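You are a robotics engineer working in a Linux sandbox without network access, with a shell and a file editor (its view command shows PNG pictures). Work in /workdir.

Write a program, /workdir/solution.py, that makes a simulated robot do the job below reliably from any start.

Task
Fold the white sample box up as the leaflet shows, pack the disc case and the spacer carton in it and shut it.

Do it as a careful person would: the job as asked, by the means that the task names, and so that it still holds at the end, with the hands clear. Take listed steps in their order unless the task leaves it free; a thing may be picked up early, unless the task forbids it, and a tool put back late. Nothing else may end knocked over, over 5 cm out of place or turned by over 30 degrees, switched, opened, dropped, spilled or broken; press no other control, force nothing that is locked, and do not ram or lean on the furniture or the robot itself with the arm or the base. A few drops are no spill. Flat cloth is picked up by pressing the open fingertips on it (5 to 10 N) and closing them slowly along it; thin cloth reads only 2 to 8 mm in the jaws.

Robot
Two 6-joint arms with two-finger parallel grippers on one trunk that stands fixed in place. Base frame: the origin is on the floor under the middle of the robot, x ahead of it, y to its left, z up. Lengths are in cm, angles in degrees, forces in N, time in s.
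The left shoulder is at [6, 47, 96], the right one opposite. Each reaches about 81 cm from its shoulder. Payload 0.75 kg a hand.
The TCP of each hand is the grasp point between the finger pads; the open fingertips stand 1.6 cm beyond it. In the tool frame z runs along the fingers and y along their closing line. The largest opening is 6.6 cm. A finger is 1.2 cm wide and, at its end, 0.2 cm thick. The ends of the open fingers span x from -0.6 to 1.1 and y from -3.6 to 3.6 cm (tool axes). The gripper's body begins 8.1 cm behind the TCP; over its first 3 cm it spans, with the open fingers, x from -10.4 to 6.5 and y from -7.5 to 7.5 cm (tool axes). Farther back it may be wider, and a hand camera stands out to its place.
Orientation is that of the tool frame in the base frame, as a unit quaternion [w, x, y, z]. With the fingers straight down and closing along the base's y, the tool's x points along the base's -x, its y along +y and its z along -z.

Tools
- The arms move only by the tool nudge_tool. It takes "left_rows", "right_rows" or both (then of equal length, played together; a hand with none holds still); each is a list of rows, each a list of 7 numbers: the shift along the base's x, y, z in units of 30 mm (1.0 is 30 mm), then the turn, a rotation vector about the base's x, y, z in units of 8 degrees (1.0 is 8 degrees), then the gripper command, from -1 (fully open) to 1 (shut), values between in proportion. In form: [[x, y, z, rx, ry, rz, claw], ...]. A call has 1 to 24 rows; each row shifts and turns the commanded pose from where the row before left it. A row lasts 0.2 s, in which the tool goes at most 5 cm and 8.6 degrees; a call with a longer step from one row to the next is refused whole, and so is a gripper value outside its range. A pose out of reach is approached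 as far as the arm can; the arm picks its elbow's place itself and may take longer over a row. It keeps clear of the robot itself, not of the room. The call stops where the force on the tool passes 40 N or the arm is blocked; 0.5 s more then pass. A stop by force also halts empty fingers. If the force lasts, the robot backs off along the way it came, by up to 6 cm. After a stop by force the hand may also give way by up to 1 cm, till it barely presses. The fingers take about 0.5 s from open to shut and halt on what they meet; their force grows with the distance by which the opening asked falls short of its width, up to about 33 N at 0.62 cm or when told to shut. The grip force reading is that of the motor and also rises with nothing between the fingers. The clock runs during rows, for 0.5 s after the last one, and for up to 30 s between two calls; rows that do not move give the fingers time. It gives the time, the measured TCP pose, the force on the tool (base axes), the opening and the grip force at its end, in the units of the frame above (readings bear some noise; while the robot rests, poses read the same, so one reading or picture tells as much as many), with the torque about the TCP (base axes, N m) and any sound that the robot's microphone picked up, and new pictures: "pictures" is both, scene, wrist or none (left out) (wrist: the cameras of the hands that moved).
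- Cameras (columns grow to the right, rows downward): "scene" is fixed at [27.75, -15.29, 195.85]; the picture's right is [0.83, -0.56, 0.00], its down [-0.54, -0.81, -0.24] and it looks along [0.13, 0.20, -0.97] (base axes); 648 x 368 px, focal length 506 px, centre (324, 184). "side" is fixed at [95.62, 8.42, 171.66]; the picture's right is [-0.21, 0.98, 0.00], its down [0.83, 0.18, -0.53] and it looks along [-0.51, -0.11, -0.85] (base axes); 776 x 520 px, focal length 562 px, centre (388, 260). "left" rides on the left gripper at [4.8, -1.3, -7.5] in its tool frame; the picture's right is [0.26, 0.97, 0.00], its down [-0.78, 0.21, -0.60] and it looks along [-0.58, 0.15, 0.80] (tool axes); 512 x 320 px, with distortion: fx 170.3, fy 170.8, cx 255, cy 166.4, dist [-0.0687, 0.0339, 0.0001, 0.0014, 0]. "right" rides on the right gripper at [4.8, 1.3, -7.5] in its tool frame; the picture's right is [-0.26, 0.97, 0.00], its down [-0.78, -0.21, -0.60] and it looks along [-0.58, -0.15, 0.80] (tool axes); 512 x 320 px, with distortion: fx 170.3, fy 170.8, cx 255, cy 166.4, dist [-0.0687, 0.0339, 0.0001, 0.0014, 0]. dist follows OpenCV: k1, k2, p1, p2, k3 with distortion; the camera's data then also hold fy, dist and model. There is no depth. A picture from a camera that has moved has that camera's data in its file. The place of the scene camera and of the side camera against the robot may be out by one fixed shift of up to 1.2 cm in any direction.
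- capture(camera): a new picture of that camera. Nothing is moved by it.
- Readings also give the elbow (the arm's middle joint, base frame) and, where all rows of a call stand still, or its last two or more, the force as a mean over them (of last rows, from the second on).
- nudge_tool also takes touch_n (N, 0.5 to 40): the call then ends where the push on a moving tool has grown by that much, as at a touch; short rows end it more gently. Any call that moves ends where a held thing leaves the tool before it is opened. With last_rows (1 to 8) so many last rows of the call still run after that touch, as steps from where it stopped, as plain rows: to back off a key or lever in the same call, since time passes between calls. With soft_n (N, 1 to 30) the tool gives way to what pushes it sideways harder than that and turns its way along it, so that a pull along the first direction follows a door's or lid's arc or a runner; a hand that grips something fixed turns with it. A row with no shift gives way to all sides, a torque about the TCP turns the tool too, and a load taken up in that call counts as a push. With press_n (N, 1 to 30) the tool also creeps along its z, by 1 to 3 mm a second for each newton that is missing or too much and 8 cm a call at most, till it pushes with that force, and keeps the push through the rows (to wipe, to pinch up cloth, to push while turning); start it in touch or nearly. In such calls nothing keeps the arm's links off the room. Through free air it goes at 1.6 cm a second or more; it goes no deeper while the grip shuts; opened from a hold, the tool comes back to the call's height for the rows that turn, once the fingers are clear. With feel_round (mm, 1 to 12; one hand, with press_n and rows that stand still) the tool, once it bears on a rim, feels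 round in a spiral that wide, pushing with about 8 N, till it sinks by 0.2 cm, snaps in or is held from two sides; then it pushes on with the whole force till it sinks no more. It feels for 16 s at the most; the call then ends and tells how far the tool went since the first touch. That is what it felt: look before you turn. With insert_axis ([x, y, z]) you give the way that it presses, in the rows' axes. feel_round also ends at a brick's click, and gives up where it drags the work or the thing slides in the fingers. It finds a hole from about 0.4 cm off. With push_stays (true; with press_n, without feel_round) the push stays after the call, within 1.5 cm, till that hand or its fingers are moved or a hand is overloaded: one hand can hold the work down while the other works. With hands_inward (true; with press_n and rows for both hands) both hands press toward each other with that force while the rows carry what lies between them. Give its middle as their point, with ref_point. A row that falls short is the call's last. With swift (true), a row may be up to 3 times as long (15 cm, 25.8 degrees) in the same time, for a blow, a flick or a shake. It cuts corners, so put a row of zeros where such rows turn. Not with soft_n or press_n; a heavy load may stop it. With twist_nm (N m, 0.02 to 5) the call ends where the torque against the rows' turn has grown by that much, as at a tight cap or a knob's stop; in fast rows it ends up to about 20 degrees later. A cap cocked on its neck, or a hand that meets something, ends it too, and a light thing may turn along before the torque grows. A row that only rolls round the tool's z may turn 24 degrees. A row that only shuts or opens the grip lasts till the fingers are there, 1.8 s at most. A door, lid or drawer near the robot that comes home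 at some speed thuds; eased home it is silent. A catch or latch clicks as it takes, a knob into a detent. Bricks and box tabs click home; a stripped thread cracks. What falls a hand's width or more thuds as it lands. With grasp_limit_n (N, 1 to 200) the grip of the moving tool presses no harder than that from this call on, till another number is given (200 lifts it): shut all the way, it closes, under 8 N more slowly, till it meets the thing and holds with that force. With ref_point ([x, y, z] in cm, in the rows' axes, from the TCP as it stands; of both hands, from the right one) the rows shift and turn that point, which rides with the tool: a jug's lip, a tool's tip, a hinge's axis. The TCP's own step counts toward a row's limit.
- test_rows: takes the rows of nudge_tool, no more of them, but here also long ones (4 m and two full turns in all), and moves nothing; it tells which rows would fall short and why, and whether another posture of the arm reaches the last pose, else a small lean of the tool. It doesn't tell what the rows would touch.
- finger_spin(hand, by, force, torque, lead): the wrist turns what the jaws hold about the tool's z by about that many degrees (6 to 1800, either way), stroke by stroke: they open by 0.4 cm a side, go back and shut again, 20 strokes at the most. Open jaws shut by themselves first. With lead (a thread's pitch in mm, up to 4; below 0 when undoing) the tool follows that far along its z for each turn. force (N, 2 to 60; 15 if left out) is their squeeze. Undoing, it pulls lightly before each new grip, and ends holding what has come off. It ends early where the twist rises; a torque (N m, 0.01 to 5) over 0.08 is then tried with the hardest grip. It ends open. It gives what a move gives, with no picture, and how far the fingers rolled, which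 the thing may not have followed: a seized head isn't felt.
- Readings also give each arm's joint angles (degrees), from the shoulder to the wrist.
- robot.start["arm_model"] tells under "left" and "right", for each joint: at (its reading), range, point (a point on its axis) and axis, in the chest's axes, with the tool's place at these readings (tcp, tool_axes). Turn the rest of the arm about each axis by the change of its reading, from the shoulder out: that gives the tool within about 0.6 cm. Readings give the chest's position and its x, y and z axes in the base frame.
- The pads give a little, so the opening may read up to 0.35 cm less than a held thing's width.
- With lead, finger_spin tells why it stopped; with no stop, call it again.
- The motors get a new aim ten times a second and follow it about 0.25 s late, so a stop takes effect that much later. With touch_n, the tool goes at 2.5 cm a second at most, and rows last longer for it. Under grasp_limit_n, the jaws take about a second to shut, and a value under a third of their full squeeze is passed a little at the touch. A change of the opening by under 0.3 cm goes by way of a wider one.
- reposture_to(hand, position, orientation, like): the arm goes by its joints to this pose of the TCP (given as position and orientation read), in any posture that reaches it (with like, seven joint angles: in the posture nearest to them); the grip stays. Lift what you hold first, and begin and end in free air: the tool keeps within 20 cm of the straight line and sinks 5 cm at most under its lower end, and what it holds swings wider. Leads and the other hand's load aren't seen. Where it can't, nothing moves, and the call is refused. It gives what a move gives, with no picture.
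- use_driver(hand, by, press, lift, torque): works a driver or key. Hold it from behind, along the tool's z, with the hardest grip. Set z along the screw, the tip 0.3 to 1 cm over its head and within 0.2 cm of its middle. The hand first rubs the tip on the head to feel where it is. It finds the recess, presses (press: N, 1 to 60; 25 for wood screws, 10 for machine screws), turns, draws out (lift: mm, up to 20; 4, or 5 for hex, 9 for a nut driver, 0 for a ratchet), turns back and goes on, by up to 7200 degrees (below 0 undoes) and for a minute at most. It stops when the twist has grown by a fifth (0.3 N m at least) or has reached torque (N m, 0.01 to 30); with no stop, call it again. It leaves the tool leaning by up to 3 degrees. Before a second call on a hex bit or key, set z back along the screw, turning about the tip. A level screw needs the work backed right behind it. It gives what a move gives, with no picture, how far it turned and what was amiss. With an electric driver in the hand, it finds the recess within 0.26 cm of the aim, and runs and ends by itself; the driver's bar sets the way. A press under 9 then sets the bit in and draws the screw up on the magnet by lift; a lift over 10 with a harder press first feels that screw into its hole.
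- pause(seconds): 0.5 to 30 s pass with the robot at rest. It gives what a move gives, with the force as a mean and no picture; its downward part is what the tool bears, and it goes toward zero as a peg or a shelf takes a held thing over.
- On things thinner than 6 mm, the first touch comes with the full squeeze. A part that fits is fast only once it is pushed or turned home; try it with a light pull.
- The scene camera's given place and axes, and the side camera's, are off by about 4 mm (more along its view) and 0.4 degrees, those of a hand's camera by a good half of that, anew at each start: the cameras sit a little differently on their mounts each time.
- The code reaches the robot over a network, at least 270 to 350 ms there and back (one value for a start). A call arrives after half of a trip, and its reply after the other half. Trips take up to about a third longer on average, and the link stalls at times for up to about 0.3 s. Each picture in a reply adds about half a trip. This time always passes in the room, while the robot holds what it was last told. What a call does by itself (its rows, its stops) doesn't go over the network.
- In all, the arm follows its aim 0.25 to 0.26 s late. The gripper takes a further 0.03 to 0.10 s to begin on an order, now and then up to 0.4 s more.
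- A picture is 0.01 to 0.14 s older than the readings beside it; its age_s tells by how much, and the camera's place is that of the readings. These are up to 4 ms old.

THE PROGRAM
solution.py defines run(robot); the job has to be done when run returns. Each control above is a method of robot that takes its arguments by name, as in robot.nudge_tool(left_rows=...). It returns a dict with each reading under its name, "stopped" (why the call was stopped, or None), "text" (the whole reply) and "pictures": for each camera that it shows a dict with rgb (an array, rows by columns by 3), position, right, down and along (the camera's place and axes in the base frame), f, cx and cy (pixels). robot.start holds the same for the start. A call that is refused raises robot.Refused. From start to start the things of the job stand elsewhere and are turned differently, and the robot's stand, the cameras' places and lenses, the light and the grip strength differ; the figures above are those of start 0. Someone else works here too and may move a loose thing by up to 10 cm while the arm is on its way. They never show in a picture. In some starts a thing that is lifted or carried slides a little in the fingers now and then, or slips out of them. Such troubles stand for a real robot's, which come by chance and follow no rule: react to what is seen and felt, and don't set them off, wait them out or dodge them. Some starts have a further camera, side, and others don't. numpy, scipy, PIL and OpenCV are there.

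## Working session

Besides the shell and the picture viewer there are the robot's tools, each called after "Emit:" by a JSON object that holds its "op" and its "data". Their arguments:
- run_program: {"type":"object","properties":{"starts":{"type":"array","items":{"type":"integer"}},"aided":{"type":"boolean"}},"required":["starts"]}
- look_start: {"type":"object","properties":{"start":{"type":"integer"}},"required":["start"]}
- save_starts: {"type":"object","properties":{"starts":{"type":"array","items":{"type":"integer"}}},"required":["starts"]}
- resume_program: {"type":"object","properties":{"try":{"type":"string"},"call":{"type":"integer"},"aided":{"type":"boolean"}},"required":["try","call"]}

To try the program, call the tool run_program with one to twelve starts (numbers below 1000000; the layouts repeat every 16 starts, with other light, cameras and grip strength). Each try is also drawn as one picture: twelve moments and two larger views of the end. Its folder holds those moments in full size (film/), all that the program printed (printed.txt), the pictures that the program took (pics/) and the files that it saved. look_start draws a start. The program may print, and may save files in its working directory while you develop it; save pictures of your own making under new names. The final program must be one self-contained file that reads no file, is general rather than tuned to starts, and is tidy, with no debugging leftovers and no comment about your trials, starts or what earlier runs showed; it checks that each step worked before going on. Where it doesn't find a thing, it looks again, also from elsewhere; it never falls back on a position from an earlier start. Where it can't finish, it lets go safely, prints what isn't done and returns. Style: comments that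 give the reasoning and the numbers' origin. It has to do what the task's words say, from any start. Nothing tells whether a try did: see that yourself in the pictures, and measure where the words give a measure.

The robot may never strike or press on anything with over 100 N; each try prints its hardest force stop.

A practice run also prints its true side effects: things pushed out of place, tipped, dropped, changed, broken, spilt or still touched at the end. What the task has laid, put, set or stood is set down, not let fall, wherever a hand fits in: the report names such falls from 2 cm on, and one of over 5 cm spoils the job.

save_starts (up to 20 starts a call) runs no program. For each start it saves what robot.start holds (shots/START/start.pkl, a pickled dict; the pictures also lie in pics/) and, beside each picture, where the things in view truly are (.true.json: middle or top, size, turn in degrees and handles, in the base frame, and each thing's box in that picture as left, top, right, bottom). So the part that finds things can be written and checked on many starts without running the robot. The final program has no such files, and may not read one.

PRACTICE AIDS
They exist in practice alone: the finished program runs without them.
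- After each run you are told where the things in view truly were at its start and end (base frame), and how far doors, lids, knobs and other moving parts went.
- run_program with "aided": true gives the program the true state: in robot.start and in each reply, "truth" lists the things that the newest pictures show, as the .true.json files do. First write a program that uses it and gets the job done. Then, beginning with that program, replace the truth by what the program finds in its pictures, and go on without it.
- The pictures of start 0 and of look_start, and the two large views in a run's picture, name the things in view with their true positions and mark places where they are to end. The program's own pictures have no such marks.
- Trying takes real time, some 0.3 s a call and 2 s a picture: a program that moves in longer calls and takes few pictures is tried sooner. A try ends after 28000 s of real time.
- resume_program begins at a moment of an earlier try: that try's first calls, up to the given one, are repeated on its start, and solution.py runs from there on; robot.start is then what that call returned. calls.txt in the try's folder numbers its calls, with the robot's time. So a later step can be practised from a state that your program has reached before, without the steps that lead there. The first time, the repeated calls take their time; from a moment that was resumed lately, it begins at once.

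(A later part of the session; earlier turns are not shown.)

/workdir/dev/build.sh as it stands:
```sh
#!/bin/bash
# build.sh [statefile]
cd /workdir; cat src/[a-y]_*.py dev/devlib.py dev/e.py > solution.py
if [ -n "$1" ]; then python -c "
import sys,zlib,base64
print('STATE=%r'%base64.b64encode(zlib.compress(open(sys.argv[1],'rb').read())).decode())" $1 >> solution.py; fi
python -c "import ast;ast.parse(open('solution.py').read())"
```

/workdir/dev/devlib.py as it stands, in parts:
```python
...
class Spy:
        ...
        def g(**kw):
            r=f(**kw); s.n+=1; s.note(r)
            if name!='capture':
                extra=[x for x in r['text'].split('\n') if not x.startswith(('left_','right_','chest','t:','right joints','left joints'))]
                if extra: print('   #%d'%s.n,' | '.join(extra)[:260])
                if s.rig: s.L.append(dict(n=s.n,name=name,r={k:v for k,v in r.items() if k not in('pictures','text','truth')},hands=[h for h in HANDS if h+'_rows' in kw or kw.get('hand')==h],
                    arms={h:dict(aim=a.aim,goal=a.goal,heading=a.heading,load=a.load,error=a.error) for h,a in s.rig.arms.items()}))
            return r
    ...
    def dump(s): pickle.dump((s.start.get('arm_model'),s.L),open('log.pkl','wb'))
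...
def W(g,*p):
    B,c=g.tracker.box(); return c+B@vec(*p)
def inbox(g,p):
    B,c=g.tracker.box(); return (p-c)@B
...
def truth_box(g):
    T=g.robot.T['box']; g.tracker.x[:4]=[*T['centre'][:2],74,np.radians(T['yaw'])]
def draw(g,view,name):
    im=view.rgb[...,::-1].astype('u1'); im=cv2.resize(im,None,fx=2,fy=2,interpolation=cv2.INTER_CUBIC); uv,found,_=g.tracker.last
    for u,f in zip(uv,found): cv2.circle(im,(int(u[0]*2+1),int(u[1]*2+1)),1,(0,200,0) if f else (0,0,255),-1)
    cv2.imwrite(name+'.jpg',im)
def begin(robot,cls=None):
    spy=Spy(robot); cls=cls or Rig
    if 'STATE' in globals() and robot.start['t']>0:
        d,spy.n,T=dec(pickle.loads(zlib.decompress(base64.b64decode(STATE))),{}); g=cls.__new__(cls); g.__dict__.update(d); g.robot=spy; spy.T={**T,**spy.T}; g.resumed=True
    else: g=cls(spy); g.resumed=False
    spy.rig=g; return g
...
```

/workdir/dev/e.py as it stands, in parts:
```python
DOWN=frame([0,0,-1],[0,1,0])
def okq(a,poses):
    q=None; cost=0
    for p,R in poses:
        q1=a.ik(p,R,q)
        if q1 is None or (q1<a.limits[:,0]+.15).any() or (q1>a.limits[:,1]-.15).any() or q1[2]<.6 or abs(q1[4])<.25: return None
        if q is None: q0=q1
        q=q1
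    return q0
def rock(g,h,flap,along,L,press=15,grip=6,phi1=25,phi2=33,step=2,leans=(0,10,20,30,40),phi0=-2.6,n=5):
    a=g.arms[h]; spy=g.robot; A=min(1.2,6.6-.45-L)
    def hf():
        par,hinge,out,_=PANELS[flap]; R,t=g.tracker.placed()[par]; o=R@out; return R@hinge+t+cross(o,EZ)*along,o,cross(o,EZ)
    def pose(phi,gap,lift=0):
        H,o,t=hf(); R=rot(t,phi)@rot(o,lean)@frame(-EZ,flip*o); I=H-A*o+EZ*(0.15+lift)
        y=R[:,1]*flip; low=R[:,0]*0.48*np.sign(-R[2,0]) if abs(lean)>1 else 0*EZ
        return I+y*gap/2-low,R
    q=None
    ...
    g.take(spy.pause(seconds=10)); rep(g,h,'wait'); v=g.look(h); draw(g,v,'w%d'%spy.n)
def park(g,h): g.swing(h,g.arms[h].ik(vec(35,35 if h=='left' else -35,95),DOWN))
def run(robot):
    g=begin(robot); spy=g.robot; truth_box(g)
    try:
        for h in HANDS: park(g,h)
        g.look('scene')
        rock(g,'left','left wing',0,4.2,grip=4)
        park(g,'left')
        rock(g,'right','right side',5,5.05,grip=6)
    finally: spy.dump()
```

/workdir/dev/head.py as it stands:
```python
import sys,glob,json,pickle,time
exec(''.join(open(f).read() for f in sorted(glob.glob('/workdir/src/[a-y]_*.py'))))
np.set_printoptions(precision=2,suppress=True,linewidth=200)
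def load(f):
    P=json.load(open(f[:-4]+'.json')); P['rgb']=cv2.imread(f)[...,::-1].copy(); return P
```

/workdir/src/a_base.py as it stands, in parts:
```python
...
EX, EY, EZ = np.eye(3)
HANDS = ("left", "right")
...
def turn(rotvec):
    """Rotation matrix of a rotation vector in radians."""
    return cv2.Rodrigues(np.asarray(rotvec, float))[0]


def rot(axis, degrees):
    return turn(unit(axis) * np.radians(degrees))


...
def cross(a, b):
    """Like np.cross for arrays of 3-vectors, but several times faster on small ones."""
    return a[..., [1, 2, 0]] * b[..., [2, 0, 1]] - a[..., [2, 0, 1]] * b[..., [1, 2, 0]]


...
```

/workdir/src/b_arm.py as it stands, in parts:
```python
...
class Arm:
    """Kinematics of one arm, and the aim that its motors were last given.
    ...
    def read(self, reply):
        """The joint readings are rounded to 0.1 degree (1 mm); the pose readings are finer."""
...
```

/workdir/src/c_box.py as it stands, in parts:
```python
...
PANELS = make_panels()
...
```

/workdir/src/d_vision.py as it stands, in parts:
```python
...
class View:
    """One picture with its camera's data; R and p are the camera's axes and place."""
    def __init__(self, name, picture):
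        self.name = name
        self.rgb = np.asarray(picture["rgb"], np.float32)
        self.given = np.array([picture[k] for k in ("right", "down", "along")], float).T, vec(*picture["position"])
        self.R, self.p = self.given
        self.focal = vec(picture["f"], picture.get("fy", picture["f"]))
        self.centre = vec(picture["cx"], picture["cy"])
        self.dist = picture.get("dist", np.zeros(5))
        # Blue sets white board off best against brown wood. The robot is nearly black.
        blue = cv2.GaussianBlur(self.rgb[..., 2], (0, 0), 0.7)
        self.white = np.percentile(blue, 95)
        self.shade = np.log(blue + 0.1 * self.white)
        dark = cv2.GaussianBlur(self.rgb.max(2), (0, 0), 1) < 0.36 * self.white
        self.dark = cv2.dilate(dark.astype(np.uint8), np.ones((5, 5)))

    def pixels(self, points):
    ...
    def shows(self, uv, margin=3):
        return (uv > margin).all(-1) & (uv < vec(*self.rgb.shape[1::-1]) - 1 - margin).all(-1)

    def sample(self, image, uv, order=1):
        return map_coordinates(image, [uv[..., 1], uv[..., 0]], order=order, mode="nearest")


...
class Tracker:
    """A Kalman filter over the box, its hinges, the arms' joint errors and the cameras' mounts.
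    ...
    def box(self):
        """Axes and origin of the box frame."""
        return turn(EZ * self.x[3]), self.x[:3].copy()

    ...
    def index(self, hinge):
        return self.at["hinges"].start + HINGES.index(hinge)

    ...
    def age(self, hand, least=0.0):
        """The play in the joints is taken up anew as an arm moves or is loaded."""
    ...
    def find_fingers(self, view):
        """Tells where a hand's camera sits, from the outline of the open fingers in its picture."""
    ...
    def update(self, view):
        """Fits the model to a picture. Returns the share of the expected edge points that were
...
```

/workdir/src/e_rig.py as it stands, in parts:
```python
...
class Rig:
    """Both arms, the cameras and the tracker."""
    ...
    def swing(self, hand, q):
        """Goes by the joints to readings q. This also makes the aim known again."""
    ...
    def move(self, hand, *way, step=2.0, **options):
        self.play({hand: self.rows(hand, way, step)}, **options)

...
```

Emit:
{"op": "run_program", "data": {"starts": [5], "aided": true}}

```text
start 5: the program ran to its end; ended at 157 s after 76 calls; force stops 0; side effects: none; picture: runs/013_start5/film.png
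truly, at the start (base frame, cm): white sample box middle [38.2, -2.6, 74.1], turned -1.0 degrees; disc case middle [33.4, -30.8, 75.1], turned -81.0 degrees; white sample box inside top [38.2, -2.4, 74.3], turned -1.0 degrees; spacer carton middle [51.9, -30.3, 75.1], turned -156.0 degrees; white sample box inner wall middle [38.0, -20.0, 74.1], turned to -0.0 degrees (shut 90.0, open 0.0); white sample box wall top middle [38.0, -17.2, 74.1], turned to -0.0 degrees (shut 90.0, open 0.0); white sample box left back ear middle [26.6, 9.2, 74.1], turned to 0.0 degrees (shut 90.0, open 0.0); white sample box left side middle [26.5, -2.4, 74.1], turned to 0.0 degrees (shut 90.0, open 0.0); white sample box front wall middle [38.1, -14.3, 74.1], turned to -0.0 degrees (shut 90.0, open 0.0); white sample box back wall middle [38.3, 9.2, 74.1], turned to -0.0 degrees (shut 90.0, open 0.0); white sample box right front ear middle [49.8, -14.4, 74.1], turned to -0.0 degrees (shut 90.0, open 0.0); white sample box left lid wing middle [27.7, 20.8, 74.1], turned to 0.0 degrees (shut 90.0, open 0.0); white sample box left front ear middle [26.4, -14.2, 74.1], turned to -0.0 degrees (shut 90.0, open 0.0); white sample box lid middle [38.4, 20.4, 74.1], turned to 0.0 degrees (shut 90.0, open 0.0); white sample box right back ear middle [50.0, 9.0, 74.1], turned to 0.0 degrees (shut 90.0, open 0.0); white sample box right side middle [49.9, -2.7, 74.1], turned to 0.0 degrees (shut 90.0, open 0.0)
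truly, at the end (base frame, cm): white sample box middle [38.5, -3.1, 74.1], turned -1.0 degrees; disc case middle [33.4, -30.8, 75.1], turned -81.0 degrees; white sample box inside top [38.5, -2.9, 74.3], turned -1.0 degrees; spacer carton middle [51.9, -30.3, 75.1], turned -156.0 degrees; white sample box right side middle [50.2, -3.2, 74.2], turned to 0.1 degrees (shut 90.0, open 0.0); white sample box right front ear middle [50.1, -15.0, 74.2], turned to 0.2 degrees (shut 90.0, open 0.0); white sample box front wall middle [38.4, -14.8, 74.2], turned to 0.0 degrees (shut 90.0, open 0.0); white sample box wall top middle [38.3, -17.7, 74.2], turned to 0.0 degrees (shut 90.0, open 0.0); leaflet middle [67.7, -2.9, 87.3], turned -91.0 degrees; white sample box right back ear middle [50.4, 8.5, 74.2], turned to 0.1 degrees (shut 90.0, open 0.0); white sample box inner wall middle [38.3, -20.5, 74.2], turned to 0.0 degrees (shut 90.0, open 0.0); white sample box back wall middle [38.7, 8.7, 74.2], turned to 0.0 degrees (shut 90.0, open 0.0); white sample box lid flap middle [39.0, 30.6, 74.2], turned to 0.2 degrees (shut 90.0, open 0.0); white sample box left side middle [26.8, -2.9, 74.2], turned to 0.2 degrees (shut 90.0, open 0.0); white sample box left front ear middle [26.7, -14.7, 74.2], turned to 0.1 degrees (shut 90.0, open 0.0); white sample box lid middle [38.8, 19.9, 74.2], turned to -0.0 degrees (shut 90.0, open 0.0)
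truly, parts that move: white sample box inner wall turns from 90 (shut) to 0 (open) degrees: -0 at the start, -0 to -0 on the way, 0 at the end; white sample box wall top turns from 90 (shut) to 0 (open) degrees: -0 at the start, -0 to -0 on the way, 0 at the end; white sample box left back ear turns from 90 (shut) to 0 (open) degrees: 0 at the start, 0 to 0.2 on the way, 0.2 at the end; white sample box left side turns from 90 (shut) to 0 (open) degrees: 0 at the start, 0 to 0.2 on the way, 0.2 at the end; white sample box front wall turns from 90 (shut) to 0 (open) degrees: -0 at the start, -0 to 0.1 on the way, 0 at the end; white sample box back wall turns from 90 (shut) to 0 (open) degrees: -0 at the start, -0.3 to 0.2 on the way, 0 at the end; white sample box right front ear turns from 90 (shut) to 0 (open) degrees: -0 at the start, -0 to 0.3 on the way, 0.2 at the end; white sample box left lid wing turns from 90 (shut) to 0 (open) degrees: 0 at the start, 0 to 1 on the way, 0.7 at the end
-0.35  0.43 -0.49] F [ 1.  -1.6  5.2] gap 6.58 0.5  ([38.6, -3.0], 0.0, 0)
#35 away l tip [-10.85  22.87   7.29] miss [-0.05 -0.13  0.03] F [ 0.7 -0.5 -0.2] gap 6.58 0.1  ([38.6, -3.0], 0.0, 0)
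#36 wait l tip [-10.88  22.9    7.31] miss [-0.08 -0.1   0.05] F [ 0.7 -0.8 -0.5] gap 6.58 0.2  ([38.6, -3.0], 0.0, 0)
===== right right side lean 10 -1 15 6 2 [ 0.69  0.94  0.89  0.17  1.25 -0.91]
#53 down r tip [11.43 -4.57  0.13] miss [ 0.08 -0.04 -0.1 ] F [ 0.9  2.2 11.2] gap 6.6 0.0  ([38.6, -3.0], 0.0, 0)
#54 shut r tip [11.14 -4.68  0.15] miss [ 0.01 -0.16 -0.09] F [-0.7 -0.4 12.2] gap 5.91 6.1  ([38.5, -3.0], -1.0, 0)
#55 phi 25 r tip [10.29 -4.88  1.29] miss [-0.45 -0.34 -0.34] F [-0.5 -1.9 13.8] gap 4.9 0.1  ([38.5, -3.0], -1.0, 0)
#57 back r tip [11.33 -4.71  0.11] miss [-0.01 -0.17 -0.12] F [ 2.   2.4 15.1] gap 6.6 0.2  ([38.5, -3.0], -1.0, 0)
#58 shut r tip [11.05 -4.72  0.12] miss [-0.08 -0.2  -0.13] F [ 4.1  3.2 15.2] gap 5.96 7.9  ([38.5, -3.0], -1.0, 0)
#59 phi 33 r tip [ 9.98 -4.89  1.54] miss [-0.51 -0.36 -0.44] F [-2.8 -3.1 16.4] gap 4.83 0.1  ([38.5, -3.0], -1.0, 0)
#61 back r tip [11.29 -4.71  0.13] miss [-0.06 -0.18 -0.11] F [ 0.7  0.5 12.8] gap 6.58 0.0  ([38.5, -3.0], -1.0, 0)
#62 shut r tip [11.02 -4.73  0.13] miss [-0.1  -0.2  -0.12] F [-0.2 -0.4 13.1] gap 6.0 7.3  ([38.5, -3.0], -1.0, 0)
#63 phi 33 r tip [ 9.94 -4.91  1.55] miss [-0.55 -0.38 -0.43] F [-2.1 -2.1 15.3] gap 4.81 0.1  ([38.5, -3.0], -1.0, 0)
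#65 back r tip [11.32 -4.73  0.13] miss [-0.04 -0.2  -0.1 ] F [ 0.7  1.8 14.2] gap 6.6 0.1  ([38.5, -3.0], -1.0, 0)
#66 shut r tip [11.07 -4.73  0.14] miss [-0.06 -0.2  -0.1 ] F [ 4.3  3.8 14.4] gap 5.98 6.7  ([38.5, -3.0], -1.0, 0)
#67 phi 33 r tip [10.01 -4.93  1.57] miss [-0.48 -0.41 -0.41] F [-2.2 -1.1 14.7] gap 4.97 0.1  ([38.5, -3.0], -1.0, 0)
#69 back r tip [11.34 -4.72  0.13] miss [-0.01 -0.19 -0.11] F [-1.   0.4 13.2] gap 6.58 0.1  ([38.5, -3.0], -1.0, 0)
#70 shut r tip [11.07 -4.71  0.15] miss [-0.06 -0.19 -0.09] F [-0.   1.  13.3] gap 6.03 7.6  ([38.5, -3.0], -1.0, 0)
#71 phi 33 r tip [ 9.99 -4.92  1.58] miss [-0.5  -0.39 -0.4 ] F [-3.3 -2.4 16.5] gap 4.92 0.1  ([38.5, -3.1], -1.0, 0)
#73 back r tip [11.32 -4.71  0.11] miss [-0.03 -0.19 -0.12] F [ 0.7  1.7 13.4] gap 6.58 0.1  ([38.5, -3.1], -1.0, 0)
#74 away r tip [11.25 -4.68  7.16] miss [-0.1  -0.15 -0.23] F [ 4.8  3.7 -0.2] gap 6.6 0.0  ([38.5, -3.1], -1.0, 0)
#75 wait r tip [11.22 -4.72  7.19] miss [-0.13 -0.19 -0.2 ] F [ 2.4  2.2 -0.1] gap 6.6 0.1  ([38.5, -3.1], -1.0, 0)
```

```bash
cd /workdir; head -24 runs/013*/printed.txt | cut -c1-150
```

```text
===== left left wing lean 0 1 15 4 2 [ 0.89  0.24  2.15 -0.05  0.72  2.49]
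#14 down l tip [-11.06  23.41  -0.42] miss [-0.26  0.41 -0.53] F [ 0.2 -1.   7. ] gap 6.6 0.1  ([38.2, -2.6], -1.0, 0)
#15 shut l tip [-10.68  23.43  -0.4 ] miss [-0.48  0.43 -0.54] F [ 0.6 -1.3  5.4] gap 4.74 3.9  ([38.2, -2.6], -1.0, 0)
#16 phi 25 l tip [-10.21  23.59   0.54] miss [-0.35  0.62 -0.83] F [-0.7  1.   0. ] gap 4.23 0.0  ([38.2, -2.6], -1.0, 0)
#18 back l tip [-11.25  23.5   -0.39] miss [-0.46  0.51 -0.51] F [-1.4 -0.4  5.4] gap 6.58 0.1  ([38.3, -2.7], -1.0, 0)
#19 shut l tip [-10.64  23.49  -0.37] miss [-0.44  0.49 -0.51] F [-0.2 -1.1  7.9] gap 4.69 6.3  ([38.3, -2.7], -1.0, 0)
#20 phi 33 l tip [-9.91 23.71  0.79] miss [-0.25  0.72 -0.88] F [-1.7 -0.1  1.6] gap 4.23 0.1  ([38.3, -2.6], -1.0, 0)
#22 back l tip [-11.14  23.46  -0.41] miss [-0.34  0.46 -0.52] F [0.1 0.5 5.7] gap 6.6 0.1  ([38.3, -2.7], -1.0, 0)
#23 shut l tip [-10.49  23.46  -0.38] miss [-0.3   0.46 -0.52] F [ 0.4  1.1 10.5] gap 4.99 7.7  ([38.3, -2.7], -1.0, 0)
#24 phi 33 l tip [-9.92 23.71  0.79] miss [-0.26  0.71 -0.88] F [-1.5 -0.2  0. ] gap 4.21 0.1  ([38.2, -2.7], -1.0, 0)
#26 back l tip [-11.13  23.52  -0.39] miss [-0.33  0.52 -0.5 ] F [1.2 0.2 3. ] gap 6.6 0.1 LW=1 ([38.4, -2.8], -1.0, 0)
#27 shut l tip [-10.54  23.5   -0.36] miss [-0.34  0.5  -0.5 ] F [ 0.6 -1.3  7.5] gap 4.69 5.4 LW=1 ([38.4, -2.8], -1.0, 0)
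#28 phi 33 l tip [-9.82 23.71  0.76] miss [-0.16  0.71 -0.9 ] F [-0.2  1.1  0.8] gap 4.12 0.0  ([38.4, -2.8], -1.0, 0)
#30 back l tip [-11.13  23.46  -0.4 ] miss [-0.34  0.46 -0.51] F [1.6 0.2 5.6] gap 6.6 0.0  ([38.6, -3.0], -1.0, 0)
#31 shut l tip [-10.5   23.48  -0.39] miss [-0.3   0.48 -0.53] F [0.7 0.6 3.1] gap 4.58 2.3  ([38.6, -3.0], 0.0, 0)
#32 phi 33 l tip [-9.84 23.67  0.73] miss [-0.17  0.67 -0.94] F [ 1.1 -0.4  0.3] gap 4.16 0.1  ([38.6, -3.0], 0.0, 0)
#34 back l tip [-11.15  23.43  -0.38] miss [-0.35  0.43 -0.49] F [ 1.  -1.6  5.2] gap 6.58 0.5  ([38.6, -3.0], 0.0, 0)
#35 away l tip [-10.85  22.87   7.29] miss [-0.05 -0.13  0.03] F [ 0.7 -0.5 -0.2] gap 6.58 0.1  ([38.6, -3.0], 0.0, 0)
#36 wait l tip [-10.88  22.9    7.31] miss [-0.08 -0.1   0.05] F [ 0.7 -0.8 -0.5] gap 6.58 0.2  ([38.6, -3.0], 0.0, 0)
===== right right side lean 10 -1 15 6 2 [ 0.69  0.94  0.89  0.17  1.25 -0.91]
#53 down r tip [11.43 -4.57  0.13] miss [ 0.08 -0.04 -0.1 ] F [ 0.9  2.2 11.2] gap 6.6 0.0  ([38.6, -3.0], 0.0, 0)
#54 shut r tip [11.14 -4.68  0.15] miss [ 0.01 -0.16 -0.09] F [-0.7 -0.4 12.2] gap 5.91 6.1  ([38.5, -3.0], -1.0, 0)
#55 phi 25 r tip [10.29 -4.88  1.29] miss [-0.45 -0.34 -0.34] F [-0.5 -1.9 13.8] gap 4.9 0.1  ([38.5, -3.0], -1.0, 0)
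#57 back r tip [11.33 -4.71  0.11] miss [-0.01 -0.17 -0.12] F [ 2.   2.4 15.1] gap 6.6 0.2  ([38.5, -3.0], -1.0, 0)
```

```bash
cd /workdir; cat >> dev/devlib.py <<'E'
_look=Rig.look
def look(g,camera,*a,**k):
    arm=g.arms.get(camera); p0=arm and inbox(g,arm.pose()[0]); T=g.tracker
    v=_look(g,camera,*a,**k); draw(g,v,'v%03d%s'%(g.robot.n,camera[0]))
    if arm: print('   look#%d'%g.robot.n,camera[0],'%.2f %d'%g.fit,'moved',inbox(g,arm.pose()[0])-p0,'mount',T.x[T.at[camera]][:3],'%.2f'%np.trace(T.P[T.at[camera],T.at[camera]])**.5)
    else: print('   look#%d'%g.robot.n,camera,'%.2f %d'%g.fit,T.x[:3],np.degrees(T.x[3]).round(1))
    return v
Rig.look=look
E
cat > dev/t4.py <<'E'
exec(open('/workdir/dev/head.py').read())
d=glob.glob('runs/%s*'%sys.argv[1])[0]; s=int(d.split('start')[1]); st=pickle.load(open(f'shots/{s%16}/start.pkl','rb'))
am,L=pickle.load(open(d+'/log.pkl','rb'))
arms={h:Arm(h,st) for h in HANDS}; T=Tracker(arms); T.x[:4]=[38.2,-2.6,74,np.radians(-1)]; ims=[]
for f in sorted(glob.glob(d+'/pics/*.png'))[4:11]:
    h=f.split('_')[-1][:-4]; v=View(h,load(f))
    if h in HANDS:
        a=arms[h]; best=min(L,key=lambda l:np.linalg.norm(np.array(l['r'][h+'_position'])+Rotation.from_quat(np.roll(l['r'][h+'_orientation'],-1)).apply([4.73,1.23*a.sense,-7.54])-v.p)); a.read(best['r']); T.age(h); T.find_fingers(v); p0=a.pose()[0]
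    r=T.update(v); print(f[-14:],r,T.x[:4],h in HANDS and (a.pose()[0]-p0,T.x[T.at[h]],np.degrees(a.error)))
    im=(255*(v.rgb[...,::-1]/255)**.7).astype('u1'); im=cv2.resize(im,None,fx=1.5,fy=1.5); uv,found,_=T.last
    for u,k in zip(uv,found): cv2.circle(im,(int(u[0]*1.5),int(u[1]*1.5)),1,(0,200,0) if k else (0,0,255),-1)
    if h in HANDS: ims.append(im)
cv2.imwrite('dev/a.png',np.vstack([np.hstack(ims[:2]),np.hstack(ims[3:5])]))
E
python dev/t4.py 013
```

```text
/003_scene.png (np.float64(1.0), 346) [38.48 -2.54 74.01 -0.01] False
s/010_left.png (np.float64(0.9019607843137255), 46) [37.77 -2.58 74.08 -0.01] (array([-0.35,  1.51, -0.65]), array([ 0.3 , -0.05, -0.09, -0.  ,  0.  ,  0.  ]), array([-1.65,  0.85,  0.36,  1.24,  2.27, -0.54]))
s/013_left.png (np.float64(0.8431372549019608), 43) [37.57 -2.68 74.05 -0.01] (array([-0.01, -0.08,  0.21]), array([ 0.29, -0.05, -0.09,  0.  ,  0.  ,  0.  ]), array([-2.04,  0.64,  0.02,  2.67,  2.99, -1.76]))
s/048_left.png (np.float64(0.8867924528301887), 47) [37.69 -2.88 74.15 -0.01] (array([-0.09,  0.08,  0.11]), array([ 0.3 , -0.05, -0.09,  0.  ,  0.  ,  0.  ]), array([-1.94,  0.62, -0.27,  2.57,  3.85, -1.18]))
/057_right.png (np.float64(0.9241379310344827), 134) [38.22 -2.44 74.18 -0.01] (array([-0.11,  1.2 ,  0.3 ]), array([ 0.13, -0.02,  0.27, -0.  ,  0.  , -0.  ]), array([ 0.49, -0.35,  0.36,  1.58, -2.01, -3.37]))
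/060_right.png (np.float64(0.9539473684210527), 145) [38.4  -2.31 74.16 -0.01] (array([ 0.12, -0.04,  0.07]), array([ 0.13, -0.02,  0.27, -0.  , -0.  , -0.  ]), array([ 0.45, -0.46,  0.42,  1.39, -2.17, -3.43]))
/097_right.png (np.float64(0.9712230215827338), 135) [38.37 -2.32 74.16 -0.01] (array([ 0.  ,  0.08, -0.08]), array([ 0.13, -0.02,  0.27, -0.  , -0.  , -0.  ]), array([ 0.48, -0.44,  0.56,  1.47, -2.51, -3.66]))
```

View /workdir/dev/a.png

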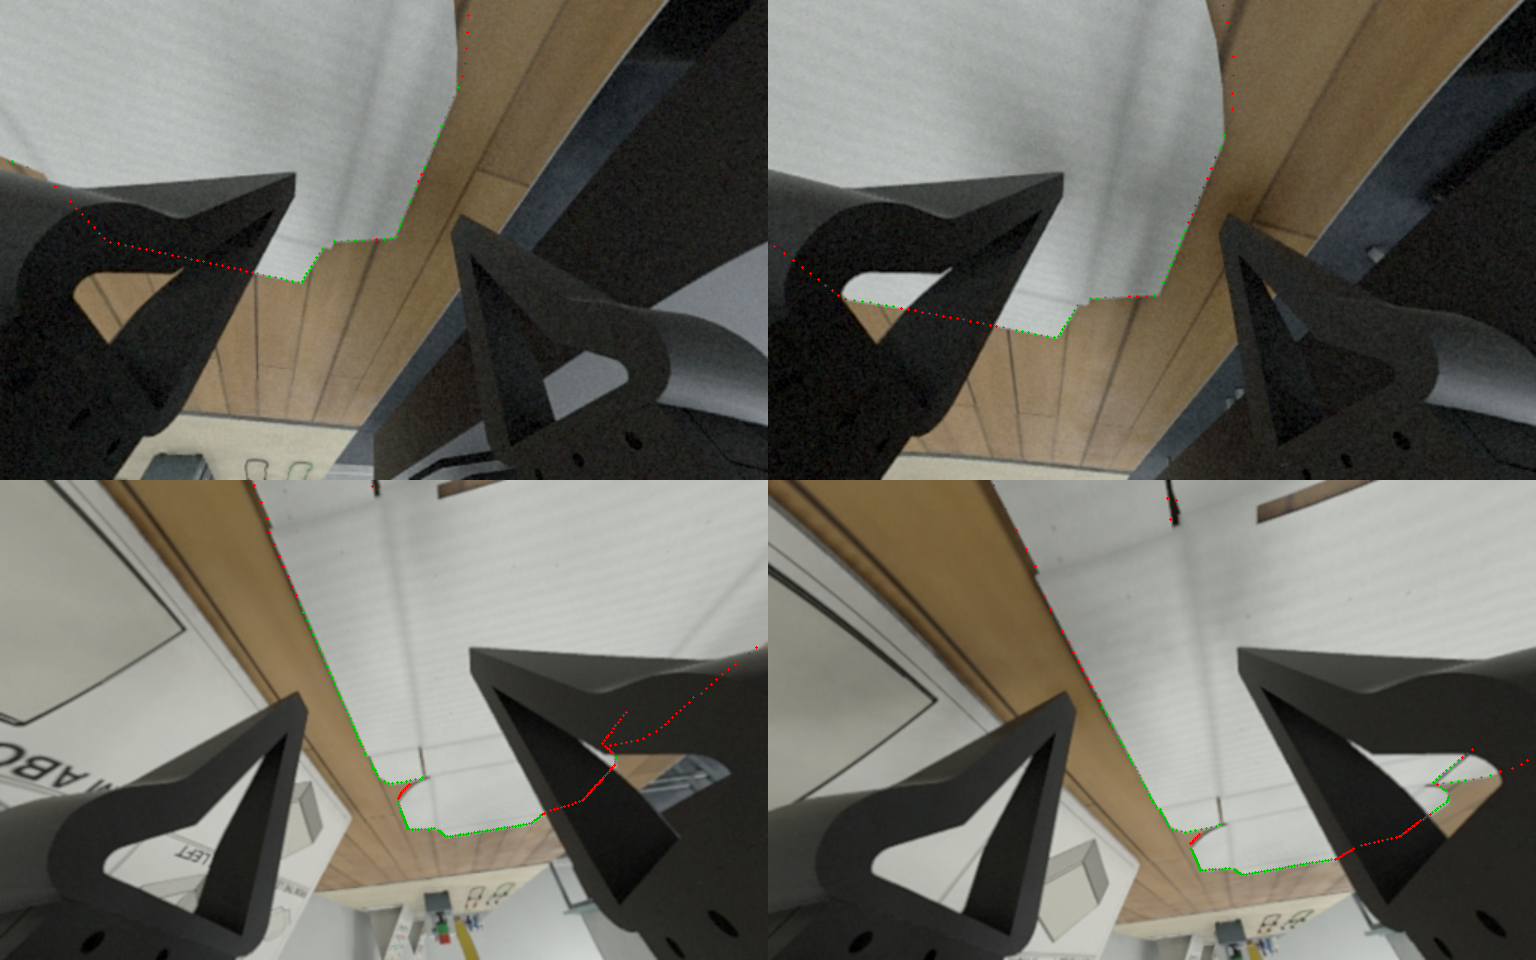

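```bash
cd /workdir; python - <<'E'
s=open('src/d_vision.py').read()
s=s.replace("""        dark = cv2.GaussianBlur(self.rgb.max(2), (0, 0), 1) < 0.36 * self.white
""","""        smooth = cv2.GaussianBlur(self.rgb, (0, 0), 1)
        dark = smooth.max(2) + 1.5 * (smooth[..., 0] - smooth[..., 2]).clip(0) < 0.36 * self.white
""")
open('src/d_vision.py','w').write(s)
E
cat > dev/t5.py <<'E'
exec(open('/workdir/dev/head.py').read())
am,L=pickle.load(open(glob.glob('runs/008*')[0]+'/log.pkl','rb'))
st=pickle.load(open('shots/13/start.pkl','rb'))
arms={h:Arm(h,st) for h in HANDS}; T=Tracker(arms); T.x[:4]=[47.1,4.7,74,np.radians(3)]
for h in HANDS: T.find_fingers(View(h,st['pictures'][h]))
k=26; ys,xs=np.meshgrid(np.arange(-21,37,1/k),np.arange(-15,15,1/k)); acc=0;ws=0; V=[]
for f in sorted(glob.glob('runs/008*/pics/*t.png'))[2:]:
    h='left' if 'left' in f else 'right'; v=View(h,load(f)); a=arms[h]
    best=min(L,key=lambda l:np.linalg.norm(np.array(l['r'][h+'_position'])+Rotation.from_quat(np.roll(l['r'][h+'_orientation'],-1)).apply([4.73,1.23*a.sense,-7.54])-v.p)); a.read(best['r']); T.age(h,1)
    r=T.update(v); B,c=T.box(); v.R,v.p=B.T@v.R,(v.p-c)@B; V.append((v.name,load(f),v.R,v.p))
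    G=np.stack([xs,ys,0*xs+.3],-1); u=v.pixels(G).astype('f'); im=cv2.remap(v.rgb[...,::-1].copy(),u[...,0],u[...,1],cv2.INTER_CUBIC)
    d=G-v.p; D=np.linalg.norm(d,axis=-1); good=cv2.erode(1-v.dark,np.ones((5,5)))
    w=(v.p[2]/D**3)**3*cv2.remap(good,u[...,0],u[...,1],cv2.INTER_NEAREST)*((d@v.R)[...,2]>.4*D)
    acc=acc+im*w[...,None]; ws=ws+w
pickle.dump(V,open('dev/views.pkl','wb'))
im=(acc/(ws[...,None]+1e-30)).clip(0,255).astype('u1').copy()
for n,(_,_,_,ol) in PANELS.items():
    for x,y in ol: cv2.circle(im,(int((y+21)*k),int((x+15)*k)),2,(0,0,255),-1)
cv2.imwrite('dev/a.png',im)
E
python dev/t5.py && echo ok
```

```text
ok
```

View /workdir/dev/a.png

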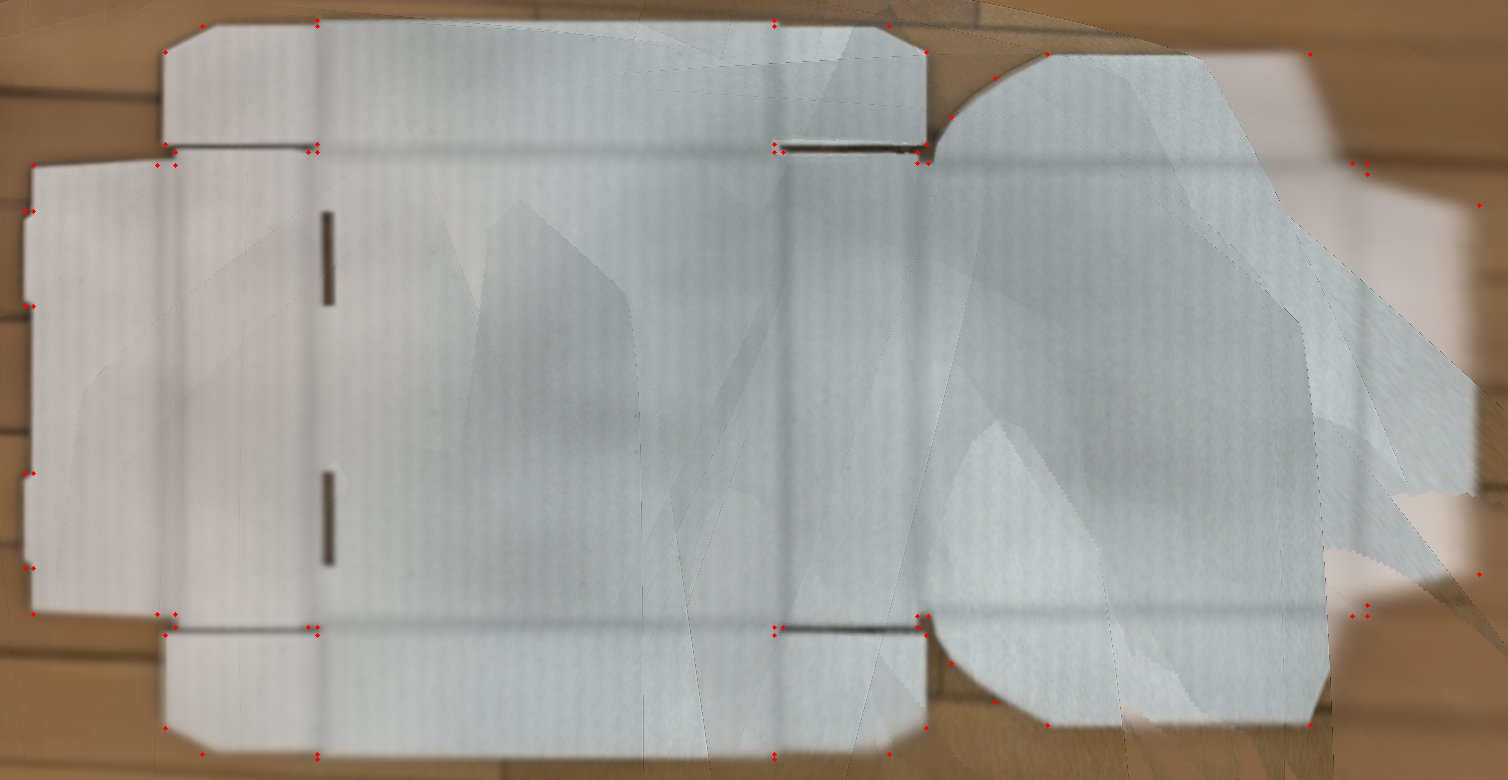

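```bash
cd /workdir; python - <<'E'
s=open('dev/e.py').read()
a=s.index("def rock"); b=s.index("def park")
open('dev/rock.py','w').write(s[a:b])
s=s[:a]+s[b:s.index("def run")]+'''def run(robot):
    g=begin(robot); spy=g.robot; truth_box(g); rng=np.random.default_rng(0); V=[]
    try:
        for h in HANDS: park(g,h)
        g.look('scene')
        for h,ys in(('left',(12,20,27,33)),('right',(2,-8,-15))):
            a=g.arms[h]
            for y in ys:
                for x in(-9,0,7):
                    for k in range(2):
                        for i in range(200):
                            R=rot(EZ,rng.uniform(0,360))@DOWN@rot(EY,rng.uniform(5,38)); p=W(g,x,y,rng.uniform(3,9)); q=okq(a,[(p,R)])
                            if q is not None and (p-14*R[:,2])[0]<52: break
                        else: continue
                        try: g.swing(h,q)
                        except spy.Refused as e: print(e); continue
                        g.move(h,()); v=g.look(h); B,c=g.tracker.box()
                        V.append((h,dict(rgb=v.rgb.astype('u1'),right=EX,down=EY,along=EZ,position=EZ,f=v.focal[0],fy=v.focal[1],cx=v.centre[0],cy=v.centre[1],dist=v.dist),B.T@v.R,(v.p-c)@B))
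            park(g,h)
        pickle.dump(V,open('views.pkl','wb'))
    finally: spy.dump()
'''
open('dev/e.py','w').write(s)
E
sed -i "s/    if arm: print('   look/    if g.__dict__.get('quiet'): pass\n    elif arm: print('   look/" dev/devlib.py; sed -i "s/g=begin(robot);/g=begin(robot); g.quiet=1;/" dev/e.py; dev/build.sh
```

```text
(no output)
```

Emit:
{"op": "run_program", "data": {"starts": [13], "aided": true}}

```text
start 13: the program ran to its end; ended at 190 s after 125 calls; force stops 0; side effects: none; picture: runs/014_start13/film.png
truly, at the start (base frame, cm): white sample box middle [47.1, 4.7, 74.1], turned 3.0 degrees; disc case middle [39.6, -33.0, 75.1], turned -32.0 degrees; white sample box inside top [47.1, 4.9, 74.3], turned 3.0 degrees; spacer carton middle [52.2, -33.0, 75.1], turned 98.0 degrees; white sample box left side middle [35.4, 4.2, 74.1], turned to 0.0 degrees (shut 90.0, open 0.0); white sample box left back ear middle [34.9, 15.8, 74.1], turned to 0.0 degrees (shut 90.0, open 0.0); white sample box left front ear middle [36.0, -7.6, 74.1], turned to -0.0 degrees (shut 90.0, open 0.0); white sample box back wall middle [46.6, 16.4, 74.1], turned to -0.0 degrees (shut 90.0, open 0.0); white sample box front wall middle [47.7, -7.0, 74.1], turned to -0.0 degrees (shut 90.0, open 0.0); white sample box inner wall middle [47.9, -12.7, 74.1], turned to -0.0 degrees (shut 90.0, open 0.0); white sample box wall top middle [47.8, -9.9, 74.1], turned to -0.0 degrees (shut 90.0, open 0.0); white sample box left lid wing middle [35.4, 27.5, 74.1], turned to 0.0 degrees (shut 90.0, open 0.0); white sample box right side middle [58.8, 5.2, 74.1], turned to 0.0 degrees (shut 90.0, open 0.0); white sample box lid middle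 [46.1, 27.6, 74.1], turned to 0.0 degrees (shut 90.0, open 0.0); white sample box right back ear middle [58.3, 16.9, 74.1], turned to 0.0 degrees (shut 90.0, open 0.0); white sample box right front ear middle [59.3, -6.5, 74.1], turned to -0.0 degrees (shut 90.0, open 0.0)
truly, at the end (base frame, cm): white sample box middle [47.1, 4.7, 74.1], turned 3.0 degrees; disc case middle [39.6, -33.0, 75.1], turned -32.0 degrees; white sample box inside top [47.1, 4.9, 74.3], turned 3.0 degrees; spacer carton middle [52.2, -33.0, 75.1], turned 98.0 degrees; white sample box left lid wing middle [35.4, 27.5, 74.1], turned to 0.0 degrees (shut 90.0, open 0.0); white sample box lid flap middle [45.6, 38.3, 74.1], turned to 0.0 degrees (shut 90.0, open 0.0); white sample box lid middle [46.1, 27.6, 74.1], turned to 0.0 degrees (shut 90.0, open 0.0); white sample box left back ear middle [34.9, 15.8, 74.1], turned to 0.0 degrees (shut 90.0, open 0.0); white sample box back wall middle [46.6, 16.4, 74.1], turned to -0.0 degrees (shut 90.0, open 0.0); white sample box right lid wing middle [56.7, 28.4, 74.1], turned to 0.0 degrees (shut 90.0, open 0.0); white sample box inner wall middle [47.9, -12.7, 74.1], turned to -0.0 degrees (shut 90.0, open 0.0); white sample box left front ear middle [36.0, -7.6, 74.1], turned to -0.0 degrees (shut 90.0, open 0.0); white sample box wall top middle [47.8, -9.9, 74.1], turned to -0.0 degrees (shut 90.0, open 0.0); white sample box right back ear middle [58.3, 16.9, 74.1], turned to 0.0 degrees (shut 90.0, open 0.0); white sample box front wall middle [47.7, -7.0, 74.1], turned to -0.0 degrees (shut 90.0, open 0.0); white sample box left side middle [35.4, 4.2, 74.1], turned to 0.0 degrees (shut 90.0, open 0.0)
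truly, parts that move: white sample box left side turns from 90 (shut) to 0 (open) degrees: 0 at the start, 0 to 0 on the way, 0 at the end; white sample box left back ear turns from 90 (shut) to 0 (open) degrees: 0 at the start, 0 to 0 on the way, 0 at the end; white sample box left front ear turns from 90 (shut) to 0 (open) degrees: -0 at the start, -0 to -0 on the way, -0 at the end; white sample box back wall turns from 90 (shut) to 0 (open) degrees: -0 at the start, -0 to -0 on the way, -0 at the end; white sample box front wall turns from 90 (shut) to 0 (open) degrees: -0 at the start, -0 to -0 on the way, -0 at the end; white sample box inner wall turns from 90 (shut) to 0 (open) degrees: -0 at the start, -0 to -0 on the way, -0 at the end; white sample box wall top turns from 90 (shut) to 0 (open) degrees: -0 at the start, -0 to -0 on the way, -0 at the end; white sample box left lid wing turns from 90 (shut) to 0 (open) degrees: 0 at the start, 0 to 0 on the way, 0 at the end
```

```bash
cd /workdir; cat > dev/t6.py <<'E'
exec(open('/workdir/dev/head.py').read())
from scipy.ndimage import gaussian_filter1d
V=[]
for h,P,R,p in pickle.load(open('runs/014_start13/views.pkl','rb')):
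    v=View(h,P); v.R,v.p=R,p; v.blue=cv2.GaussianBlur(v.rgb[...,2],(0,0),.7); v.grey=v.rgb.mean(2); V.append(v)
print(len(V))
# polylines (card on the left of travel), ridges
lines=dict(
 e0=[(0,-19.73),(3.1,-19.73)],tab=[(3.45,-20.02),(6.6,-20.02)],e1=[(6.9,-19.73),(8.65,-19.73),(8.85,-14.93)],
 fear=[(9.4,-14.63),(13,-14.63),(14.05,-12.7),(14.05,-8.9)],side=[(14.25,-8.8),(14.25,8.8)],bear=[(14.05,8.9),(14.05,12.7),(13,14.63),(9.4,14.63)],
 wing=[(8.8,14.9),(10,15.3),(11.1,16.2),(12.1,17.6),(12.9,19.4),(12.9,29.1),(8.7,30.7)],tuck=[(8.3,31.6),(7.1,35.8),(0,35.8)],
 slot=[(6.7,-8.2),(3.3,-8.2)][::-1],slot2=[(3.3,-8.7),(6.7,-8.7)][::-1],slot3=[(6.85,-8.2),(6.85,-8.7)],slot4=[(3.2,-8.7),(3.2,-8.2)])
ridges=dict(side=[(9.15,-8),(9.15,8)],front=[(0,-9.15),(2.5,-9.15)],back=[(0,9.15),(8,9.15)],fear=[(10,-8.8),(13.5,-8.8)],bear=[(10,8.8),(13.5,8.8)],top=[(0,-14.58),(8,-14.58)],lid=[(0,14.27),(8,14.27)],
 wing=[(8.7,16),(8.7,30)],tuck=[(0,31.6),(7.5,31.6)],slit=[(9.25,-14),(9.25,-9.5)],slit2=[(9.25,9.5),(9.25,14)])
pts=[];S=[]
for kind,D in enumerate((lines,ridges)):
    for n,l in D.items():
        i0=len(pts); pts+=l
        for i in range(i0,len(pts)-1):
            Ln=np.linalg.norm(np.subtract(pts[i+1],pts[i])); m=max(1,int(Ln/.4))
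            for u in (np.arange(m)+.5)/m:
                for s in(1,-1): S.append((i,u,s,kind+n.startswith('slit')))
p0=np.array(pts,float); pts=p0.copy(); S=np.array(S); I=S[:,0].astype(int); U=S[:,1:2]; SX=np.c_[S[:,2],0*U+1]; K=S[:,3]
fixed=np.zeros(p0.shape,bool); n0=sum(map(len,lines.values())); fixed[n0:n0+6]=True
for it,rad in enumerate((6,5,4,3,3,3)):
    n=p0.size; H=np.diag(np.where(fixed,1e8,30.).ravel()); b=H@(p0-pts).ravel(); store=[]; res=[]
    for v in V:
        X=np.c_[(pts[I]*(1-U)+pts[I+1]*U)*SX,0*U]; t=pts[I+1]-pts[I]; t/=np.linalg.norm(t,axis=1)[:,None]; N=np.c_[np.c_[t[:,1],-t[:,0]]*SX,0*U]
        X[:,2]=.3  # the cut face is brown: the white top face ends at the top edge
        uv=v.pixels(X); tt=v.pixels(X+.05*cross(EZ,N))-uv; nn=tt[:,::-1]*[1,-1]; nn/=np.linalg.norm(nn,axis=1)[:,None]+1e-9; sc=((v.pixels(X+.05*N)-uv)*nn).sum(1)/.05; nn*=np.sign(sc)[:,None]; sc=np.abs(sc)
        k=np.arange(-rad,rad+.1,.5); G=uv[:,None]+nn[:,None]*k[:,None]; g=-np.gradient(v.sample(v.blue,G),axis=1)/2.5
        bad=(v.sample(v.dark,G,0)>0).any(1)
        kk=np.linspace(-1,1,41); G2=v.pixels(X[:,None]+N[:,None]*kk[:,None]); pr=sum(v.sample(v.grey,G2+d*tt[:,None]) for d in(-3,-1.5,0,1.5,3))/5
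        rr=np.where((K==1)[:,None],gaussian_filter1d(pr,4,axis=1,order=2)*16/.8,gaussian_filter1d(pr,2,axis=1,order=2)*4/3); rr[:,np.abs(kk)>.5]=0
        def peak(g,k):
            j=g.argmax(1).clip(1,len(k)-2); i=np.arange(len(j)); a,b_,c=g[i,j-1],g[i,j],g[i,j+1]; return k[j]+(k[1]-k[0])*.5*(a-c)/np.minimum(a-2*b_+c,-1e-9),(b_>1)&(b_>=a)&(b_>=c)&(a!=0)&(c!=0)
        d,ok=peak(g,k); d2,ok2=peak(rr,kk); bad2=(v.sample(v.dark,G2,0)>0).any(1)&(K==1)
        d=np.where(K>0,d2*sc,d); ok=np.where(K>0,ok2&~bad2&(sc>4),ok&~bad)&v.shows(uv,8)&((X-v.p)@v.R[:,2]>3)
        gr=np.stack([((v.pixels(X+.01*e)-uv)*nn).sum(1)/.01 for e in np.eye(3)],1); Jc=-np.c_[cross(X-v.p,gr),gr]
        Jp=np.zeros((len(X),n)); r=np.arange(len(X))
        for c in(0,1): Jp[r,2*I+c]+=gr[:,c]*SX[:,c]*(1-U[:,0]); Jp[r,2*I+2+c]+=gr[:,c]*SX[:,c]*U[:,0]
        sig=np.where(K>0,np.maximum(.5,.06*sc),.35); w=ok/sig**2/(1+(d/sig/(rad/2))**2); d=np.where(ok,d,0)
        Hc=Jc.T@(Jc*w[:,None])+np.diag([1e4]*3+[10]*3); Hx=Jc.T@(Jp*w[:,None]); bc=Jc.T@(w*d); Hi=np.linalg.inv(Hc)
        H+=Jp.T@(Jp*w[:,None])-Hx.T@Hi@Hx; b+=Jp.T@(w*d)-Hx.T@Hi@bc; store.append((Hi,Hx,bc)); res.append((np.where(ok,d,np.nan),sc,((v.p-X)*N).sum(1)/v.p[2]))
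    dp=np.linalg.solve(H,b); pts+=dp.reshape(-1,2)
    for v,(Hi,Hx,bc) in zip(V,store):
        dc=Hi@(bc-Hx@dp); v.R=turn(dc[:3])@v.R; v.p=v.p+dc[3:]
    R_=np.array([r[0] for r in res]); print(it,[np.nanmedian(np.abs(R_[:,K==k])).round(2) for k in(0,1,2)],[np.isfinite(R_[:,K==k]).sum() for k in(0,1,2)])
i=0
for D in(lines,ridges):
    for n,l in D.items(): print(n,pts[i:i+len(l)].round(2).tolist()); i+=len(l)
sc=np.array([r[1] for r in res]); fc=np.array([r[2] for r in res])
for lo,hi in((-9,-1),(-1,-.3),(-.3,.3),(.3,.7),(.7,1.2),(1.2,9)):
    m=(fc>lo)&(fc<hi)&(K==0); print(lo,hi,np.nanmedian((R_/sc)[m]).round(3),np.nanmedian(R_[m]).round(2),np.isfinite(R_[m]).sum())
k=26; ys,xs=np.meshgrid(np.arange(-21,37,1/k),np.arange(0,15,1/k)); acc=0;ws=0
for v in V:
  for s in(1,-1):
    G=np.stack([s*xs,ys,0*xs+.3],-1); u=v.pixels(G).astype('f'); im=cv2.remap(v.rgb[...,::-1].copy(),u[...,0],u[...,1],cv2.INTER_CUBIC)/v.white*190
    d=G-v.p; D=np.linalg.norm(d,axis=-1); w=(v.p[2]/D**3)**2*cv2.remap(cv2.erode(1-v.dark,np.ones((3,3))),u[...,0],u[...,1],cv2.INTER_NEAREST)*((d@v.R)[...,2]>.4*D)
    acc=acc+im*w[...,None]; ws=ws+w
im=(acc/(ws[...,None]+1e-30)).clip(0,255).astype('u1').copy()
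for x,y in pts: cv2.circle(im,(int((y+21)*k+.5),int(x*k+.5)),1,(0,0,255),-1)
cv2.imwrite('dev/a.png',im)
E
python dev/t6.py
```

```text
40
0 [np.float64(0.66), np.float64(0.96), np.float64(0.45)] [np.int64(5258), np.int64(5353), np.int64(752)]
1 [np.float64(0.09), np.float64(0.27), np.float64(0.12)] [np.int64(5331), np.int64(5511), np.int64(759)]
2 [np.float64(0.09), np.float64(0.26), np.float64(0.13)] [np.int64(5382), np.int64(5517), np.int64(761)]
3 [np.float64(0.09), np.float64(0.26), np.float64(0.13)] [np.int64(5418), np.int64(5515), np.int64(761)]
4 [np.float64(0.08), np.float64(0.26), np.float64(0.12)] [np.int64(5419), np.int64(5515), np.int64(761)]
5 [np.float64(0.08), np.float64(0.26), np.float64(0.12)] [np.int64(5420), np.int64(5515), np.int64(761)]
e0 [[0.0, -19.88], [3.1, -19.86]]
tab [[3.45, -20.16], [6.6, -20.17]]
e1 [[6.9, -19.88], [8.61, -19.86], [8.89, -14.93]]
fear [[9.4, -14.84], [13.07, -14.83], [14.08, -12.82], [14.06, -8.9]]
side [[14.27, -8.8], [14.26, 8.79]]
bear [[14.07, 8.9], [14.07, 12.66], [13.06, 14.66], [9.4, 14.67]]
wing [[8.82, 14.84], [9.94, 15.22], [11.12, 16.33], [12.07, 17.75], [13.0, 19.59], [13.01, 29.21], [8.78, 30.89]]
tuck [[8.23, 31.58], [7.05, 35.83], [0.0, 35.83]]
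slot [[3.3, -8.29], [6.7, -8.29]]
slot2 [[6.7, -8.72], [3.3, -8.72]]
slot3 [[6.86, -8.2], [6.86, -8.7]]
slot4 [[3.22, -8.7], [3.22, -8.2]]
side [[9.15, -8.0], [9.15, 8.0]]
front [[0.0, -9.15], [2.5, -9.15]]
back [[0.0, 9.15], [8.0, 9.15]]
fear [[10.0, -8.74], [13.5, -8.75]]
bear [[10.0, 8.84], [13.5, 8.84]]
top [[-0.0, -14.92], [8.0, -14.94]]
lid [[-0.0, 14.24], [8.0, 14.3]]
wing [[8.68, 16.0], [8.65, 30.0]]
tuck [[0.0, 31.49], [7.5, 31.55]]
slit [[9.4, -14.0], [9.38, -9.5]]
slit2 [[9.31, 9.5], [9.32, 14.0]]
-9 -1 0.003 0.02 1013
-1 -0.3 0.001 0.01 2696
-0.3 0.3 -0.001 -0.01 1325
0.3 0.7 -0.006 -0.05 227
0.7 1.2 -0.0 -0.0 96
1.2 9 -0.027 -0.12 63
```

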